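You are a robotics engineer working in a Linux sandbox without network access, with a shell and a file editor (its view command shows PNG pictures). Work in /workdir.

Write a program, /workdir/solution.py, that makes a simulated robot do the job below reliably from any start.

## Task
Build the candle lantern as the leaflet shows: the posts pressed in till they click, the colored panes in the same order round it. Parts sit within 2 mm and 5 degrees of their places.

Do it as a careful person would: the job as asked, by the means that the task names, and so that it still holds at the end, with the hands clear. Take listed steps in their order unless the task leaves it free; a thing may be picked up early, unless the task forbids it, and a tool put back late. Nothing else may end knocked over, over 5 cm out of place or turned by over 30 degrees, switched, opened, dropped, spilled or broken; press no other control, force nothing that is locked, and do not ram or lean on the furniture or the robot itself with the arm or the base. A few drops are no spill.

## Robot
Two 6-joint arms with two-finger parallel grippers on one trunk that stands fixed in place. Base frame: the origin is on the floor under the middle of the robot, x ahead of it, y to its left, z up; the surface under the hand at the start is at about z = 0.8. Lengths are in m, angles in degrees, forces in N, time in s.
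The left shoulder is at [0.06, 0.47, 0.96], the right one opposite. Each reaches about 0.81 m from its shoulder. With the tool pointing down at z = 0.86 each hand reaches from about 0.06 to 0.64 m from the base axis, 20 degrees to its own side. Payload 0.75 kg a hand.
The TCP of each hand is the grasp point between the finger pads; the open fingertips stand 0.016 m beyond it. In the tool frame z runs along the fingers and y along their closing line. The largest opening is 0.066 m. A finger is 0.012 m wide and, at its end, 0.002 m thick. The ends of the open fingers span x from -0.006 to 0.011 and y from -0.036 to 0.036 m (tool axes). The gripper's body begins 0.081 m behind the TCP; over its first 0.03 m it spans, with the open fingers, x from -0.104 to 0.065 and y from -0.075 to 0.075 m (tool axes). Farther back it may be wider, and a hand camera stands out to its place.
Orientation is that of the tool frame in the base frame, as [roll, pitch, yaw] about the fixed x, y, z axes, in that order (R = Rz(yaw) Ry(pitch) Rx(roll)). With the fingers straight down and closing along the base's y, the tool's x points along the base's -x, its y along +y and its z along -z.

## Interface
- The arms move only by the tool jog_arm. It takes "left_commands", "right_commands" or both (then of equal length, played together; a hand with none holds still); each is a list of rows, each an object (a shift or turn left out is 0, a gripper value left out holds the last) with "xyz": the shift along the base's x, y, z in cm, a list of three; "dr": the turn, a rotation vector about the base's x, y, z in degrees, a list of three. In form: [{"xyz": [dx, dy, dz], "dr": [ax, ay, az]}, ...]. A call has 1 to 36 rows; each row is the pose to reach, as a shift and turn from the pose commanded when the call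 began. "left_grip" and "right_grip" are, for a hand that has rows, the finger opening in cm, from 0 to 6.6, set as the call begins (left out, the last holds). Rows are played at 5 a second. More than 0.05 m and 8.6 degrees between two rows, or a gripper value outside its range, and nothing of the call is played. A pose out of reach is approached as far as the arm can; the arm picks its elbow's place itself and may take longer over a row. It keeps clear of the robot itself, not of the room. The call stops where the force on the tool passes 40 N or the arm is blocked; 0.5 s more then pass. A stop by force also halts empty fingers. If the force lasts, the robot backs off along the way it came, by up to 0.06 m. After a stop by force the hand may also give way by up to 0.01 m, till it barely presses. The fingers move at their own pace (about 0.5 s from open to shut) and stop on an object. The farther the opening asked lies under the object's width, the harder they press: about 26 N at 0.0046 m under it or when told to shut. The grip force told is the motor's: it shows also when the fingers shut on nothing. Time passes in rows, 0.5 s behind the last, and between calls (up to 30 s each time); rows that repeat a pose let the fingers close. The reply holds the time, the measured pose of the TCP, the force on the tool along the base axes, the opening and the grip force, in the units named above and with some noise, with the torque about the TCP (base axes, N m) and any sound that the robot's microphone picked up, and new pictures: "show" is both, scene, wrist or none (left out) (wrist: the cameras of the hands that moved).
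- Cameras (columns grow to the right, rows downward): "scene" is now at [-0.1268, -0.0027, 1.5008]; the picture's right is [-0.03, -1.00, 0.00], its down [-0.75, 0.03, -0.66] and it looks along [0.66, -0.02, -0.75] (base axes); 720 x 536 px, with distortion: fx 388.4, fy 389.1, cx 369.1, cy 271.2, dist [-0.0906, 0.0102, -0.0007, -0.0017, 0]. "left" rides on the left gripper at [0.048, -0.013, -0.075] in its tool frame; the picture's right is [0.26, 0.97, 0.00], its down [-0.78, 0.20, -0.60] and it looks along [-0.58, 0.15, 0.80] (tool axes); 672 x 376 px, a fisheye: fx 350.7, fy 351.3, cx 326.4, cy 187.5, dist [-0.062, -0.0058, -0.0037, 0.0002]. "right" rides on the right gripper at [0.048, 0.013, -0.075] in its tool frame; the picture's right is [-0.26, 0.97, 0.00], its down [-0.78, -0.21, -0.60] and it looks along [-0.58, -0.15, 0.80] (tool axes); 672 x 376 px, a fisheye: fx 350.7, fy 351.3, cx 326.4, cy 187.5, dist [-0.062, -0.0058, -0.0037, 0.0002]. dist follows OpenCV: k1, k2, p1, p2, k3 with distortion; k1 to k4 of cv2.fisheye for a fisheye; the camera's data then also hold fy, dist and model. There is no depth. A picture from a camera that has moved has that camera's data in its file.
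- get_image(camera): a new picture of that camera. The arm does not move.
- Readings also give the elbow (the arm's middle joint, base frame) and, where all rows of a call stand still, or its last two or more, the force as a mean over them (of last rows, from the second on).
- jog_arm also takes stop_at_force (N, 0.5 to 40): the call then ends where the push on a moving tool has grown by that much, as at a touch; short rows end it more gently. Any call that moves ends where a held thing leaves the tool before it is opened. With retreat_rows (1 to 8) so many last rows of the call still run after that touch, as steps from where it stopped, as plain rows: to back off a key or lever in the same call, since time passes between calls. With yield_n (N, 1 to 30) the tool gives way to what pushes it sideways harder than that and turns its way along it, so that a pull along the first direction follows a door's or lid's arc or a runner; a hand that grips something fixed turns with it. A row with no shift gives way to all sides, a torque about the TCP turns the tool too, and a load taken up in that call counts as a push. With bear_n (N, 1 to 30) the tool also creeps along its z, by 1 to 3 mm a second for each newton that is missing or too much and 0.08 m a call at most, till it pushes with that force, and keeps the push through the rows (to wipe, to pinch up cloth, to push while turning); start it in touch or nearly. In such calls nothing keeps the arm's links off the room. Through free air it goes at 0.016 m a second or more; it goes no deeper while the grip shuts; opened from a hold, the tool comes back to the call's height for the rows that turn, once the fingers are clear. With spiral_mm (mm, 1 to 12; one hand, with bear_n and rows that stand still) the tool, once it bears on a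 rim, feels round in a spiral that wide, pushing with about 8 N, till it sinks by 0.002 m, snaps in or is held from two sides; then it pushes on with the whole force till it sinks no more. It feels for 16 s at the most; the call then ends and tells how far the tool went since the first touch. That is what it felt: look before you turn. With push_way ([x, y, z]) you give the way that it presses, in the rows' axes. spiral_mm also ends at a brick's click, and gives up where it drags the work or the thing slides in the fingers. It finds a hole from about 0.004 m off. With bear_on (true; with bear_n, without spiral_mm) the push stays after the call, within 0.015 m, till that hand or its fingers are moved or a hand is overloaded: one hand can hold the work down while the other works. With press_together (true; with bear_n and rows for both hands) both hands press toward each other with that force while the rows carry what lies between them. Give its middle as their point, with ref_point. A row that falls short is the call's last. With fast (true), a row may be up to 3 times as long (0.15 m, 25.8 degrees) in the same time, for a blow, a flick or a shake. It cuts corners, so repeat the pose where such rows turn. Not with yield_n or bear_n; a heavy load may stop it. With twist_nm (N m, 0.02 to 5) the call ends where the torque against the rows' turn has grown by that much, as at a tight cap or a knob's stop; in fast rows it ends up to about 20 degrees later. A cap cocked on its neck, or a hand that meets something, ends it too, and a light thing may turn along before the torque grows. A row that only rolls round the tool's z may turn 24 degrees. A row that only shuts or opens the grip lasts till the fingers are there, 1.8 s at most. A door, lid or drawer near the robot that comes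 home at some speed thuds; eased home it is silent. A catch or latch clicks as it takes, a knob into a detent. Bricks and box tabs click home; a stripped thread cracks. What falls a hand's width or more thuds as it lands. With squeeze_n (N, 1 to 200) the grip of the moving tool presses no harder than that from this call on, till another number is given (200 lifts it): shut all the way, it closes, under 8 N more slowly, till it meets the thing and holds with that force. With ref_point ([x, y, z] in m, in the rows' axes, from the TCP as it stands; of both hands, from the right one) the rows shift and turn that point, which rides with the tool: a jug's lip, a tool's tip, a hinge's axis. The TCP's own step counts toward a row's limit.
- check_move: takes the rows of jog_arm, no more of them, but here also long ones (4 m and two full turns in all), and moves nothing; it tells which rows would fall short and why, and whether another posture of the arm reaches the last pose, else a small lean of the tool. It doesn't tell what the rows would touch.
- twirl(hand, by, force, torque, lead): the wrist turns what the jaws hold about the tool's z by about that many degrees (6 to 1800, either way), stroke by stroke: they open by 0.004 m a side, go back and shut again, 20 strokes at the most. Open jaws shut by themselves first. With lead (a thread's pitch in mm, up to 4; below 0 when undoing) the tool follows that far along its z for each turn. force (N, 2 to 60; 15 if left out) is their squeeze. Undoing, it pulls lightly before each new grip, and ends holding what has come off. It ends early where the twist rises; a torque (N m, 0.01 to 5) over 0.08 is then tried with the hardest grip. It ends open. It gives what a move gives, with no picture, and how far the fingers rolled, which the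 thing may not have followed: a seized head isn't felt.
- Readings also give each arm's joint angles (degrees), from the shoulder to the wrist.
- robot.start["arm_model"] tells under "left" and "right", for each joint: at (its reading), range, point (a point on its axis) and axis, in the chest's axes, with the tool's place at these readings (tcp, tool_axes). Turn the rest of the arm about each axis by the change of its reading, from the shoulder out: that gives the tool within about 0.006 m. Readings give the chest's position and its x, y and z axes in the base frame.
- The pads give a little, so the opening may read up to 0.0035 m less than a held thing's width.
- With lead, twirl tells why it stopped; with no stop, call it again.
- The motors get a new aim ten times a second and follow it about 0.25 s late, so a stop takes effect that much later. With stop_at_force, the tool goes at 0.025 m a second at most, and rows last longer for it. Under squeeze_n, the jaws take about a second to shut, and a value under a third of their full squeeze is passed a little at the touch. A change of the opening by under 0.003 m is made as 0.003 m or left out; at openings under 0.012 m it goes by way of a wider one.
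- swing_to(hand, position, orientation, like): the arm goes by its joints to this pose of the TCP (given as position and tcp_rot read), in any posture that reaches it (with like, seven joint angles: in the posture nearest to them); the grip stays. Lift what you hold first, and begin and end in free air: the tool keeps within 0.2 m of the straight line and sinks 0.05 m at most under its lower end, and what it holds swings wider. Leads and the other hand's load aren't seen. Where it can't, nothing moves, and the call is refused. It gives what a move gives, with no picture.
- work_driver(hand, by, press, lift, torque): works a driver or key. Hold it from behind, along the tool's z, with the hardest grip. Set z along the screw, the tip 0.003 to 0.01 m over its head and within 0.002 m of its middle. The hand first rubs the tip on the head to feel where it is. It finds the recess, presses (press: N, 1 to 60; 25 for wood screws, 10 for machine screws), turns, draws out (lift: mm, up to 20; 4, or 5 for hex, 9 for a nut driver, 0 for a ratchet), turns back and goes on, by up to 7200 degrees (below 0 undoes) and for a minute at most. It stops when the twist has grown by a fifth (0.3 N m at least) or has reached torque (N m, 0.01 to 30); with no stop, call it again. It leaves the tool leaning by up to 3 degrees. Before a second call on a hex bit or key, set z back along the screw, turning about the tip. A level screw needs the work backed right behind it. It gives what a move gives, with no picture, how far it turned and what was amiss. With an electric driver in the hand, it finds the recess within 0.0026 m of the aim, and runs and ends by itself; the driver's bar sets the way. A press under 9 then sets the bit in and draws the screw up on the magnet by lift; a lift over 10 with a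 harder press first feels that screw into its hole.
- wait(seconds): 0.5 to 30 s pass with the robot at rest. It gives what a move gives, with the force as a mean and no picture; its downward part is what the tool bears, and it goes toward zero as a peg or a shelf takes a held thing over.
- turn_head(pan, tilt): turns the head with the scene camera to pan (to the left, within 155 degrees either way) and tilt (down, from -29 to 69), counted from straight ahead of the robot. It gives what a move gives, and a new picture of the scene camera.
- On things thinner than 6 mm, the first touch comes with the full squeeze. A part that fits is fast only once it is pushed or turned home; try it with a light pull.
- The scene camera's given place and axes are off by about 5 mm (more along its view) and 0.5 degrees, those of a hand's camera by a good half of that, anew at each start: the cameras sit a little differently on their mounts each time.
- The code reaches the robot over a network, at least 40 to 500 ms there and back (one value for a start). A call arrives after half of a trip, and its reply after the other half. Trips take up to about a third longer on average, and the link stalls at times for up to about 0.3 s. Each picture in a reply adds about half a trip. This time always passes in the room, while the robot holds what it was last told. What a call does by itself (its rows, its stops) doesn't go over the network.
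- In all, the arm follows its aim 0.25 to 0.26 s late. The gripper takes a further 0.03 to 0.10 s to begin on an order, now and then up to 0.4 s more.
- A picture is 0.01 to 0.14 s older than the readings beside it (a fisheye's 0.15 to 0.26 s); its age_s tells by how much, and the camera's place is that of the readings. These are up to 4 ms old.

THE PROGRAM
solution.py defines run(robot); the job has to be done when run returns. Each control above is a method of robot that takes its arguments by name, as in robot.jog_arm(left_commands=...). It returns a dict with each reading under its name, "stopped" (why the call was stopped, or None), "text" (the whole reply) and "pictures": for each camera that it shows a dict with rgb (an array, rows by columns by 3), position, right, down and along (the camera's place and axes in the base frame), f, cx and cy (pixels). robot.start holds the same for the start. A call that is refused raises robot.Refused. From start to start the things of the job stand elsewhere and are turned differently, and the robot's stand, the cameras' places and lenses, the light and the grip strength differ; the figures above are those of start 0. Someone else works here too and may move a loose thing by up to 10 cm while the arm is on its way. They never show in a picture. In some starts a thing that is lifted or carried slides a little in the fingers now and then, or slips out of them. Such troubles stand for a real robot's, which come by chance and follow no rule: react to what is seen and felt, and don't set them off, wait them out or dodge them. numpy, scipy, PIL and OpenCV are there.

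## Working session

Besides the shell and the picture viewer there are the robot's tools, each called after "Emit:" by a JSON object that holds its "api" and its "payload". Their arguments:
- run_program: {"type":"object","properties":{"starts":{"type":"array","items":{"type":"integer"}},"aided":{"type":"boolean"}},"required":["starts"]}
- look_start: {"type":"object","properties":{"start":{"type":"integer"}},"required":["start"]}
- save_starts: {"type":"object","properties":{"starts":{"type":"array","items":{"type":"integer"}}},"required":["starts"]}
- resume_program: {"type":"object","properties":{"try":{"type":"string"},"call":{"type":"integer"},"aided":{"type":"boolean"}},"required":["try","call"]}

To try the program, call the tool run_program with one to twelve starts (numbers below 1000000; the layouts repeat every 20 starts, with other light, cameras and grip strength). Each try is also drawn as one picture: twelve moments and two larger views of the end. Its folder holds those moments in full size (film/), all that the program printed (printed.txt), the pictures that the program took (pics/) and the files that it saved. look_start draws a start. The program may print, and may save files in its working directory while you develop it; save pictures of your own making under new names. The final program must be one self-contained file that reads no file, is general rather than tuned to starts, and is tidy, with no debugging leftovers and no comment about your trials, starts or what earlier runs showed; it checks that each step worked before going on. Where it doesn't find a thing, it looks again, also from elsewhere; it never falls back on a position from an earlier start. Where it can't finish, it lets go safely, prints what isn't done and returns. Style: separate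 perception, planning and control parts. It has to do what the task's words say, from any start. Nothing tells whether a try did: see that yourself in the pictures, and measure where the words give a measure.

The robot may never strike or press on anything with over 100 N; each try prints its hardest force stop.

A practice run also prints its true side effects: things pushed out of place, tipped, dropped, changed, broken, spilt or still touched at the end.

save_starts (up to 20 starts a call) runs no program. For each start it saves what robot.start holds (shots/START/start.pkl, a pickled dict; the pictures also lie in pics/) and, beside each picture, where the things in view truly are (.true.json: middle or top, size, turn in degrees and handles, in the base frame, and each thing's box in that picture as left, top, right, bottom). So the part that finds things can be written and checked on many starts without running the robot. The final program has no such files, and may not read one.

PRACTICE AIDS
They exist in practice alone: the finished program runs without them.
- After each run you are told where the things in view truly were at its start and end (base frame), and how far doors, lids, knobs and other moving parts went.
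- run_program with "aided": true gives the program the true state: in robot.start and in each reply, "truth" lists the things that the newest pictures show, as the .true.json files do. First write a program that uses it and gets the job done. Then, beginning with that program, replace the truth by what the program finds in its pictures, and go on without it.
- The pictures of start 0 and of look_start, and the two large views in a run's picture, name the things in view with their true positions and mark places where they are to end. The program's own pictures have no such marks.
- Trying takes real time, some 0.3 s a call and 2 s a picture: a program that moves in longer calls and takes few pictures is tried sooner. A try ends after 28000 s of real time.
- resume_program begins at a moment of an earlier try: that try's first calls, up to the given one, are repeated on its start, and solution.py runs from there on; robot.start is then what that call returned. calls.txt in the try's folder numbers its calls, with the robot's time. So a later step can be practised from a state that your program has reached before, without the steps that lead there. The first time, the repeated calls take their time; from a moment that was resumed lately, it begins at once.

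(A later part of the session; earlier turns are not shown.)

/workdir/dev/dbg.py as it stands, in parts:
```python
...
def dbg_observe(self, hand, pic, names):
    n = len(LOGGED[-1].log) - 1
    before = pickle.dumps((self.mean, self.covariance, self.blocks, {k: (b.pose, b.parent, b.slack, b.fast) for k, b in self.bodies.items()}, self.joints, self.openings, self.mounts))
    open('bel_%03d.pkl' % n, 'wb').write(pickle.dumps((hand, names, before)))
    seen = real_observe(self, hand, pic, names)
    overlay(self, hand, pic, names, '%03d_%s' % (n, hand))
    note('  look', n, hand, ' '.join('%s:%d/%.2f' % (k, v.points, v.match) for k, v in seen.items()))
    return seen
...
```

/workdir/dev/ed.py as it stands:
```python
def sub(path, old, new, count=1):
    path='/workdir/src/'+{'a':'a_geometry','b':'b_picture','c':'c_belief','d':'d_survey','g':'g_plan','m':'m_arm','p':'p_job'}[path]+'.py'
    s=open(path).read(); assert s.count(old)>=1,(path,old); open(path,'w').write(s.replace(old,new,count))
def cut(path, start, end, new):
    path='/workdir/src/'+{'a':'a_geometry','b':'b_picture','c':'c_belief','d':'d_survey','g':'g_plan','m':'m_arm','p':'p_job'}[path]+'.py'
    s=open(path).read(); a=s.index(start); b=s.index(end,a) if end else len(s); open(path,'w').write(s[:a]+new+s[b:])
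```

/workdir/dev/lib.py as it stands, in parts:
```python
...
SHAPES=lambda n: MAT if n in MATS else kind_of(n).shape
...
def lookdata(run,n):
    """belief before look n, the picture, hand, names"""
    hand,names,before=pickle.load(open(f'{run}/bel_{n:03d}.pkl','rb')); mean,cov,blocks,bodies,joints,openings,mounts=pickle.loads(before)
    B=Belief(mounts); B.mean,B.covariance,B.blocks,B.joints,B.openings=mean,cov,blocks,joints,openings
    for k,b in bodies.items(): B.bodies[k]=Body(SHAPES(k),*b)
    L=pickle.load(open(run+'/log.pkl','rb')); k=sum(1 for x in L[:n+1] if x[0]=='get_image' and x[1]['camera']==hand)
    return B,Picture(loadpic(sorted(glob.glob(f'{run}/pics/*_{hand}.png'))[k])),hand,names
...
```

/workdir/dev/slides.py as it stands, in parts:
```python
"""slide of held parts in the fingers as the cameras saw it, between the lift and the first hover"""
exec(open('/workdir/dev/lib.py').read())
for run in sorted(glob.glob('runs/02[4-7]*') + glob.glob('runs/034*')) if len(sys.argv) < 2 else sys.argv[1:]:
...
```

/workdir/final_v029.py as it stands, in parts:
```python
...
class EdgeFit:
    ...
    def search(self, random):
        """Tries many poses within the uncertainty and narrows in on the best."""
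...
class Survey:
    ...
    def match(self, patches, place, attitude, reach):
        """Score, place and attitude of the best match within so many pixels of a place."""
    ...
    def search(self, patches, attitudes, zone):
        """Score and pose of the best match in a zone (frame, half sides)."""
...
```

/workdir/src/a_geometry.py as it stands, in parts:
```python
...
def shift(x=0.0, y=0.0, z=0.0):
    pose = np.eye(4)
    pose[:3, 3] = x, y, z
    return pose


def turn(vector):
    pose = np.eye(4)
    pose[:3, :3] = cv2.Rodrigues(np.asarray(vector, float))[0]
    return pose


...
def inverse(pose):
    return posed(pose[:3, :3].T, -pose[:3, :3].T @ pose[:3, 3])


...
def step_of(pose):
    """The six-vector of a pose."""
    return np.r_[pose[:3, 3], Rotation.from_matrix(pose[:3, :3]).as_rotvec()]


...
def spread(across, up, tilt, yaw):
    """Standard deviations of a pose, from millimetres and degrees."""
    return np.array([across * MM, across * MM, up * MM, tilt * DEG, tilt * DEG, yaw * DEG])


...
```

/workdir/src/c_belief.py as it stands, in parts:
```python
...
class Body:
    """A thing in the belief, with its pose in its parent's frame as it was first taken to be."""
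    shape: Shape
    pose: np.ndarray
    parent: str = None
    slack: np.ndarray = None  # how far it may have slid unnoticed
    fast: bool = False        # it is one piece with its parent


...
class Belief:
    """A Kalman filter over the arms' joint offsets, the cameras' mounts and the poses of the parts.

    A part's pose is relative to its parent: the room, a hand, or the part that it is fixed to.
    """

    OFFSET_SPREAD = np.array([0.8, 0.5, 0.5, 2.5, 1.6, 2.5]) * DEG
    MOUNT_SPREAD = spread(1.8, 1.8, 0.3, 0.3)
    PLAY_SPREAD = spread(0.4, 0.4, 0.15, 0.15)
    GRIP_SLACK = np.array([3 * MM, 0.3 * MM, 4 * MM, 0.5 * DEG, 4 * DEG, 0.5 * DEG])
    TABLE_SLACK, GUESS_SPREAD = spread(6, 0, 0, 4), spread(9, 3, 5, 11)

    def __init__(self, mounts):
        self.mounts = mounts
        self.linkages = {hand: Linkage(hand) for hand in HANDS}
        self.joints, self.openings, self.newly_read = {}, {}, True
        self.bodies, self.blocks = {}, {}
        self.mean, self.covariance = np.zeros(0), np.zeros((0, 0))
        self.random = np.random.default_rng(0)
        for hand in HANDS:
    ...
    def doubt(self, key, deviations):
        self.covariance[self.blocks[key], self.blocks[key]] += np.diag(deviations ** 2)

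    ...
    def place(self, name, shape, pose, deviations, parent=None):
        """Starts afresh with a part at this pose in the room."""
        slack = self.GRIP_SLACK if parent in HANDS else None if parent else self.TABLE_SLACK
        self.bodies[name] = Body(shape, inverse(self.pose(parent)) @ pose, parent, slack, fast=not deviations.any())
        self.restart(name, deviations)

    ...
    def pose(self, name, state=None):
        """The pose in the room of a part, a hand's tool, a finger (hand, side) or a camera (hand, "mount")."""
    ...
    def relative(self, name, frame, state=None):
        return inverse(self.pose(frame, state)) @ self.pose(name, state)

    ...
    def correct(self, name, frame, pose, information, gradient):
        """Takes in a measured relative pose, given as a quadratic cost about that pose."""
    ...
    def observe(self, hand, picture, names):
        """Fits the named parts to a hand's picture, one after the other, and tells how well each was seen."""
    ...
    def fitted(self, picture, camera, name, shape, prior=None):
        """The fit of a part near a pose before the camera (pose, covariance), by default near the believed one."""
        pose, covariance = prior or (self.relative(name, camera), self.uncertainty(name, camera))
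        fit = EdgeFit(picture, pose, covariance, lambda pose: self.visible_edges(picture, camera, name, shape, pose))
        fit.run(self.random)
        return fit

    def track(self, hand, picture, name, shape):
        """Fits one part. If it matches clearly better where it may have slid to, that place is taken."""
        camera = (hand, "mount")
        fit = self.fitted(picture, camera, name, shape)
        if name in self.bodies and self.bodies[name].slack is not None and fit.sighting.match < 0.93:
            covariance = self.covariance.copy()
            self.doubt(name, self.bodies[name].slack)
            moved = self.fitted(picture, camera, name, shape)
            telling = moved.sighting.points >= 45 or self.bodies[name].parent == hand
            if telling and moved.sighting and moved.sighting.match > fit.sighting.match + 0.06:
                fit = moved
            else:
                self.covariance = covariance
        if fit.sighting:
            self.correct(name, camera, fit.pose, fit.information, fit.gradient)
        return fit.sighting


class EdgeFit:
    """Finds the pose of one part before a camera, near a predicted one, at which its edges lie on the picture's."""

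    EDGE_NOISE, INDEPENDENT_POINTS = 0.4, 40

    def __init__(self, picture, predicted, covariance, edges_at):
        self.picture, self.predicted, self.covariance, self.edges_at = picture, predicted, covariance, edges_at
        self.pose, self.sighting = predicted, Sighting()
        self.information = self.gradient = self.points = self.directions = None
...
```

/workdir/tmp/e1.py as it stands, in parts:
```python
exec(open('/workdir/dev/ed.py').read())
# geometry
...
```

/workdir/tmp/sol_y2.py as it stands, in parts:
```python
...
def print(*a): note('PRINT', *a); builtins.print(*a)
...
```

Emit:
{"api": "resume_program", "payload": {"try": "027_start71", "call": 37, "aided": true}}

```text
start 71: the program ran to its end; ended at 107 s after 2 calls; force stops 0; side effects: none; picture: runs/040_start71/film.png
truly, at the start (base frame, m): lantern plinth middle [0.355, -0.042, 0.809], turned -101.0 degrees; votive candle middle [0.314, 0.208, 0.832], turned 125.0 degrees; blue pane middle [0.353, -0.391, 0.857], turned -93.0 degrees; pink pane middle [0.452, -0.397, 0.857], turned -93.0 degrees; yellow pane middle [0.303, -0.388, 0.857], turned -93.0 degrees; green pane middle [0.403, -0.394, 0.857], turned -93.0 degrees; lantern top middle [0.306, -0.25, 0.836], turned 93.0 degrees; grooved post middle [0.435, 0.326, 0.87], turned -90.0 degrees; grooved post middle [0.435, 0.256, 0.87], turned -90.0 degrees; grooved post middle [0.435, 0.186, 0.87], turned -90.0 degrees; grooved post middle [0.434, 0.116, 0.87], turned -90.0 degrees; post board middle [0.38, 0.222, 0.81], turned -90.0 degrees; self-inking stamp middle [0.55, 0.12, 0.835], turned -90.0 degrees; open ink pad middle [0.555, 0.01, 0.807], turned -90.0 degrees; rubber stamp middle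 [0.55, 0.2, 0.834], turned -90.0 degrees; rubber stamp middle [0.55, 0.28, 0.834], turned -90.0 degrees
truly, at the end (base frame, m): lantern plinth middle [0.343, -0.015, 0.809], turned -94.0 degrees; votive candle middle [0.323, 0.201, 0.832], turned 119.0 degrees; blue pane middle [0.353, -0.391, 0.857], turned -93.0 degrees; pink pane middle [0.452, -0.397, 0.857], turned -93.0 degrees; yellow pane middle [0.303, -0.388, 0.857], turned -93.0 degrees; green pane middle [0.403, -0.394, 0.857], turned -93.0 degrees; lantern top middle [0.306, -0.25, 0.836], turned 93.0 degrees; grooved post middle [0.435, 0.326, 0.87], turned -90.0 degrees; grooved post middle [0.435, 0.186, 0.87], turned -90.0 degrees; grooved post middle [0.434, 0.116, 0.87], turned -90.0 degrees; post board middle [0.38, 0.222, 0.81], turned -90.0 degrees; rubber stamp middle [0.55, 0.2, 0.834], turned -90.0 degrees; self-inking stamp middle [0.55, 0.12, 0.835], turned -90.0 degrees; rubber stamp middle [0.55, 0.28, 0.834], turned -90.0 degrees; open ink pad middle [0.555, 0.01, 0.807], turned -90.0 degrees; gift tag middle [0.57, 0.435, 0.8], turned -95.0 degrees
105.6 [0.323, 0.1885, 0.8803] 0.0 21.4 stopped in row 14 (left hand): the held thing left the tool; the commanded pose is now the measured one [([0.323, 0.201, 0.832], 119.0, 0)]
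107.2 [0.323, 0.1885, 0.8803] 0.0 21.0 None [([0.323, 0.201, 0.832], 119.0, 0)]
```

```bash
cd /workdir && cp final_v029.py solution.py
cat > tmp/t3.py <<'EOF'
import glob, re, collections, numpy as np
rel = collections.defaultdict(list); side = collections.defaultdict(list); own = collections.defaultdict(list); first = collections.defaultdict(list)
for f in sorted(glob.glob('runs/02[57]*/out.txt') + glob.glob('runs/034_start10[01][023]/out.txt')):
    tilt = None; name = None; phase = None
    for l in open(f):
        m = re.match(r'hold (.*?) \[.*tilt (\d+)', l)
        if m: name, tilt, phase, n = m[1], int(m[2]), 'take', 0
        if l.startswith('held'): phase = 'carry'
        if l.startswith('  SINK'): phase = 'in'
        m = re.search(r'release ([\d.]+)', l)
        if m and name and 'pane' in name and phase == 'in': rel[tilt].append(float(m[1]) * 1000); phase = None
        m = re.match(r'  look \d+ (\w+) (.*)', l)
        if m and phase == 'carry':
            k = re.search(name + r':(\d+)/([\d.]+)', m[2])
            if k:
                hand = 'right' if 'pane' in name or name == 'top' else 'left'
                kind = name.split()[-1]
                (own if m[1] == hand else side)[kind].append((int(k[1]), float(k[2])))
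                if m[1] != hand and n == 0: first[kind].append((int(k[1]), float(k[2]))); n = 1
for t in sorted(rel): print('tilt', t, len(rel[t]), np.percentile(rel[t], [0, 50, 100]))
for nm, d in (('first side', first), ('side', side), ('own', own)):
    for k, v in d.items():
        v = np.array(v); print(nm, k, len(v), 'points', np.percentile(v[:, 0], [0, 2, 10, 50]), 'match', np.percentile(v[:, 1], [0, 1, 3, 10, 50]).round(2))
EOF
python3 tmp/t3.py
```

```text
tilt 0 35 [0. 0. 0.]
tilt 15 29 [0. 0. 0.]
tilt 25 14 [0. 0. 4.]
tilt 35 12 [ 4.  8. 14.]
tilt 43 18 [18. 22. 26.]
first side candle 27 points [37. 37. 39. 47.] match [0.8  0.81 0.82 0.83 0.94]
first side post 108 points [29.   35.28 49.1  73.5 ] match [0.77 0.82 0.84 0.88 0.96]
first side pane 108 points [57. 72. 75. 96.] match [0.79 0.8  0.84 0.88 0.94]
first side top 27 points [203.   204.56 208.   240.  ] match [0.91 0.91 0.91 0.92 0.95]
side candle 118 points [24.   25.34 32.   40.  ] match [0.7  0.76 0.8  0.85 0.93]
side post 647 points [15.  25.  31.6 56. ] match [0.48 0.72 0.77 0.85 0.94]
side pane 597 points [ 56.  63.  69. 105.] match [0.78 0.82 0.83 0.86 0.93]
side top 114 points [203. 206. 208. 239.] match [0.9  0.91 0.91 0.92 0.95]
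own candle 97 points [ 41.    54.92 136.   184.  ] match [0.35 0.39 0.58 0.82 0.91]
own post 536 points [181. 209. 222. 262.] match [0.81 0.83 0.84 0.87 0.91]
own pane 489 points [78. 84. 88. 99.] match [0.73 0.78 0.83 0.89 0.95]
own top 87 points [169.   169.72 217.   282.  ] match [0.74 0.74 0.78 0.84 0.88]
```

```bash
cd /workdir && cp -r src src_v034 && cat > tmp/e2.py <<'EOF'
exec(open('/workdir/dev/ed.py').read())
# perception: a second, wide level of slack for held parts
sub('c', '''    slack: np.ndarray = None  # how far it may have slid unnoticed
    fast: bool = False        # it is one piece with its parent
''', '''    slacks: tuple = ()  # how far it may have slid unnoticed, each with the match below which that is tried
    fast: bool = False  # it is one piece with its parent
''')
sub('c', '''    GRIP_SLACK = np.array([3 * MM, 0.3 * MM, 4 * MM, 0.5 * DEG, 4 * DEG, 0.5 * DEG])
    TABLE_SLACK, GUESS_SPREAD = spread(6, 0, 0, 4), spread(9, 3, 5, 11)
''', '''    GUESS_SPREAD = spread(9, 3, 5, 11)
    TABLE_SLACKS = ((spread(6, 0, 0, 4), 0.93),)
    GRIP_SLACKS = ((np.array([3 * MM, 0.3 * MM, 4 * MM, 0.5 * DEG, 4 * DEG, 0.5 * DEG]), 0.93),
                   (np.array([11 * MM, 0.3 * MM, 14 * MM, 0.5 * DEG, 13 * DEG, 0.5 * DEG]), 0.8))
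''')
sub('c', '''        slack = self.GRIP_SLACK if parent in HANDS else None if parent else self.TABLE_SLACK
        self.bodies[name] = Body(shape, inverse(self.pose(parent)) @ pose, parent, slack, fast=not deviations.any())
''', '''        slacks = self.GRIP_SLACKS if parent in HANDS else () if parent else self.TABLE_SLACKS
        self.bodies[name] = Body(shape, inverse(self.pose(parent)) @ pose, parent, slacks, fast=not deviations.any())
''')
cut('c', '    def track(', 'class EdgeFit', '''    def track(self, hand, picture, name, shape):
        """Fits one part. If it matches clearly better where it may have slid to, that place is taken."""
        camera, body = (hand, "mount"), self.bodies.get(name, Body(shape, shift()))
        fit = self.fitted(picture, camera, name, shape)
        for slack, good_match in body.slacks:
            if fit.sighting.match >= good_match:
                break
            covariance = self.covariance.copy()
            self.doubt(name, slack)
            moved = self.fitted(picture, camera, name, shape)
            telling = moved.sighting.points >= 45 or body.parent == hand
            if telling and moved.sighting and moved.sighting.match > fit.sighting.match + 0.06:
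                fit = moved
            else:
                self.covariance = covariance
        if fit.sighting.clear if body.parent in HANDS else fit.sighting:
            self.correct(name, camera, fit.pose, fit.information, fit.gradient)
        return fit.sighting


''')
EOF
python3 tmp/e2.py && sed -i 's/(b.pose, b.parent, b.slack, b.fast)/(b.pose, b.parent, None, b.fast)/' dev/dbg.py && python3 - <<'EOF'
s=open('/workdir/dev/lib.py').read()
s=s.replace("B.bodies[k]=Body(SHAPES(k),*b)","B.bodies[k]=Body(SHAPES(k),b[0],b[1],Belief.GRIP_SLACKS if b[1] in HANDS else () if b[1] else Belief.TABLE_SLACKS,b[3])")
open('/workdir/dev/lib.py','w').write(s)
EOF
cat > dev/slip.py <<'EOF'
"""offline: the belief about a held part is put wrong as by a slip; does the look find it again?"""
exec(open('/workdir/dev/lib.py').read())
import re, copy, collections
def note(*a): pass
which, kinds, runs = sys.argv[1], sys.argv[2].split(','), sys.argv[3:]
rng = np.random.default_rng(0); res = collections.defaultdict(list)
for run in runs:
    name = None; want = None
    for l in open(run + '/out.txt'):
        m = re.match(r'hold (.*?) \[', l)
        if m: name = m[1]
        if l.startswith('gripped') and which == 'own': want = name
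        if l.startswith('held') and which == 'side': want = name
        if l.startswith('stroke'): name = None
        m = re.match(r'  look (\d+) (\w+) (.*)', l)
        if m and want and want in m[3]:
            kind = want.split()[-1]; n = want; want = None
            if kind not in kinds: continue
            B, pic, hand, names = lookdata(run, int(m[1]))
            if B.bodies[n].parent not in HANDS: continue
            holder = B.bodies[n].parent
            G = copy.deepcopy(B); G.observe(hand, pic, names); good = G.relative(n, holder)
            for size, angle in ((0, 0), (10, 6), (20, 14), (28, 20)):
                C = copy.deepcopy(B); down = -B.pose(holder)[2, :3] * (1, 0, 1)
                a = angle * rng.choice([-1, 1]) * DEG * (1 if kind in ('pane', 'top') else .4)
                size *= {'pane': 1, 'post': 1, 'candle': .5, 'top': .3}[kind]
                C.bodies[n].pose = inverse(shift(*down * size * MM) @ turn(Y * a)) @ C.bodies[n].pose
                t0 = time.process_time(); s = C.observe(hand, pic, names)[n]
                e = step_of(inverse(good) @ C.relative(n, holder)); err = np.linalg.norm(e[:3]) / MM
                res[kind, angle].append((s.match, err, time.process_time() - t0))
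for k, v in sorted(res.items()):
    v = np.array(v); ok = v[:, 1] < 3; clear = v[:, 0] > .66
    print(k, len(v), 'right', (ok & clear).sum(), 'wrong but clear', [(round(a, 2), round(b)) for a, b, _ in v[~ok & clear].tolist()], 'unclear', (~clear).sum(), 'cpu %.1f' % v[:, 2].mean())
EOF
export OMP_NUM_THREADS=1 OPENBLAS_NUM_THREADS=1
(python3 dev/slip.py side pane,post,candle,top runs/027_start{60,61,64,67,68,70,77,79} > tmp/s1.txt 2>&1 &) ; python3 dev/slip.py own pane,post,candle,top runs/027_start{60,61,64,67,68,70,77,79} > tmp/s2.txt 2>&1; sleep 5; cat tmp/s1.txt; echo; cat tmp/s2.txt
```

```text
('candle', 0) 8 right 8 wrong but clear [] unclear 0 cpu 0.3
('candle', 6) 8 right 8 wrong but clear [] unclear 0 cpu 0.3
('candle', 14) 8 right 8 wrong but clear [] unclear 0 cpu 0.6
('candle', 20) 8 right 8 wrong but clear [] unclear 0 cpu 0.6
('pane', 0) 32 right 32 wrong but clear [] unclear 0 cpu 0.4
('pane', 6) 32 right 11 wrong but clear [(0.93, 5), (0.85, 6), (0.94, 15), (0.91, 10), (0.96, 15), (0.93, 9), (0.88, 16), (0.77, 11), (0.89, 15), (0.88, 4), (0.94, 6), (0.92, 12), (0.88, 15), (0.93, 16), (0.85, 12), (0.85, 13), (0.99, 10), (0.93, 10), (0.87, 10), (0.9, 12), (0.92, 12)] unclear 0 cpu 0.6
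('pane', 14) 32 right 4 wrong but clear [(0.79, 18), (0.79, 11), (0.91, 29), (0.84, 26), (0.99, 20), (0.86, 25), (0.89, 20), (0.68, 23), (0.89, 23), (0.89, 4), (0.75, 28), (0.83, 13), (0.84, 10), (0.87, 25), (0.87, 23), (0.83, 8), (0.8, 20), (0.96, 20), (0.82, 20), (0.81, 25), (0.84, 12), (0.94, 17), (0.85, 13), (0.9, 20), (0.85, 21), (0.83, 17), (0.85, 27)] unclear 1 cpu 0.7
('pane', 20) 32 right 2 wrong but clear [(0.74, 31), (0.67, 39), (0.91, 29), (0.74, 34), (0.97, 21), (0.75, 42), (0.86, 27), (0.92, 23), (0.69, 75), (0.74, 8), (0.83, 35), (0.71, 42), (0.77, 35), (0.67, 44), (0.74, 30), (0.77, 25), (0.79, 40), (0.84, 29), (0.75, 40), (0.67, 38), (0.97, 23), (0.68, 40), (0.92, 23), (0.91, 42), (0.82, 15), (0.82, 28)] unclear 4 cpu 0.9
('post', 0) 32 right 32 wrong but clear [] unclear 0 cpu 0.7
('post', 6) 32 right 26 wrong but clear [(0.88, 10), (0.9, 6), (0.91, 10), (0.85, 10), (0.86, 10), (0.89, 9)] unclear 0 cpu 0.8
('post', 14) 32 right 15 wrong but clear [(0.83, 19), (0.79, 7), (0.79, 6), (0.82, 7), (0.82, 20), (0.81, 6), (0.86, 5), (0.83, 17), (0.92, 20), (0.82, 20), (0.77, 12), (0.8, 5), (0.81, 6), (0.87, 20), (0.88, 4), (0.88, 18), (0.85, 20)] unclear 0 cpu 1.0
('post', 20) 32 right 11 wrong but clear [(0.87, 4), (0.81, 13), (0.77, 13), (0.83, 7), (0.77, 14), (0.74, 27), (0.84, 28), (0.67, 27), (0.83, 25), (0.91, 27), (0.82, 28), (0.77, 27), (0.83, 7), (0.84, 27), (0.79, 6), (0.82, 8), (0.68, 8), (0.78, 4), (0.88, 27), (0.84, 28), (0.83, 8)] unclear 0 cpu 1.2
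('top', 0) 8 right 8 wrong but clear [] unclear 0 cpu 0.6
('top', 6) 8 right 8 wrong but clear [] unclear 0 cpu 0.6
('top', 14) 8 right 8 wrong but clear [] unclear 0 cpu 0.7
('top', 20) 8 right 7 wrong but clear [] unclear 1 cpu 0.9
```

```bash
cd /workdir && ls && wc -l src/*.py && cat tmp/s1.txt | tail -60
```

```text
__pycache__
dev
final_v029.py
pics
runs
shots
solution.py
src
src_v021
src_v022
src_v025
src_v027
src_v028
src_v029
src_v031
src_v032
src_v033
src_v034
start0
tmp
   380 src/a_geometry.py
    80 src/b_picture.py
   371 src/c_belief.py
   195 src/d_survey.py
   501 src/g_plan.py
   236 src/m_arm.py
   518 src/p_job.py
  2281 total
('candle', 0) 8 right 8 wrong but clear [] unclear 0 cpu 0.9
('candle', 6) 8 right 2 wrong but clear [(0.93, 5), (0.94, 5), (0.93, 5), (0.78, 5), (0.94, 5), (0.94, 3)] unclear 0 cpu 0.9
('candle', 14) 8 right 4 wrong but clear [(0.96, 3), (0.93, 5), (0.94, 3)] unclear 1 cpu 1.0
('candle', 20) 8 right 4 wrong but clear [(0.94, 3), (0.74, 15), (0.93, 5), (0.94, 3)] unclear 0 cpu 1.0
('pane', 0) 32 right 32 wrong but clear [] unclear 0 cpu 0.7
('pane', 6) 32 right 29 wrong but clear [(0.89, 12), (0.94, 13), (0.96, 12)] unclear 0 cpu 0.9
('pane', 14) 32 right 27 wrong but clear [(0.88, 31), (0.98, 31), (0.85, 23), (0.95, 9), (0.91, 28)] unclear 0 cpu 1.1
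('pane', 20) 32 right 27 wrong but clear [(0.85, 42), (0.9, 43), (0.83, 24), (0.67, 31), (0.85, 39)] unclear 0 cpu 1.1
('post', 0) 32 right 32 wrong but clear [] unclear 0 cpu 0.5
('post', 6) 32 right 14 wrong but clear [(0.88, 10), (0.88, 10), (0.89, 10), (0.88, 7), (0.85, 10), (0.86, 10), (0.95, 10), (0.89, 10), (0.93, 10), (0.89, 10), (0.9, 10), (0.79, 10), (0.87, 11), (0.97, 9), (0.93, 9), (0.85, 10), (0.92, 10), (0.88, 10)] unclear 0 cpu 0.6
('post', 14) 32 right 8 wrong but clear [(0.85, 21), (0.85, 20), (0.91, 20), (0.87, 10), (0.87, 13), (0.8, 11), (0.85, 20), (0.88, 10), (0.9, 10), (0.81, 18), (0.93, 9), (0.93, 15), (0.9, 6), (0.93, 10), (0.94, 10), (0.87, 10), (0.72, 19), (0.91, 11), (0.94, 10), (0.88, 10), (0.96, 21), (0.88, 12), (0.96, 11), (0.94, 14)] unclear 0 cpu 0.7
('post', 20) 32 right 12 wrong but clear [(0.83, 29), (0.86, 23), (0.91, 22), (0.88, 20), (0.81, 28), (0.89, 11), (0.88, 20), (0.88, 18), (0.89, 20), (0.95, 10), (0.85, 11), (0.85, 10), (0.84, 23), (0.84, 18), (0.96, 21), (0.89, 22), (0.84, 29), (0.86, 30)] unclear 2 cpu 0.7
('top', 0) 8 right 8 wrong but clear [] unclear 0 cpu 0.7
('top', 6) 8 right 8 wrong but clear [] unclear 0 cpu 0.9
('top', 14) 8 right 7 wrong but clear [] unclear 1 cpu 0.9
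('top', 20) 8 right 8 wrong but clear [] unclear 0 cpu 1.2
```

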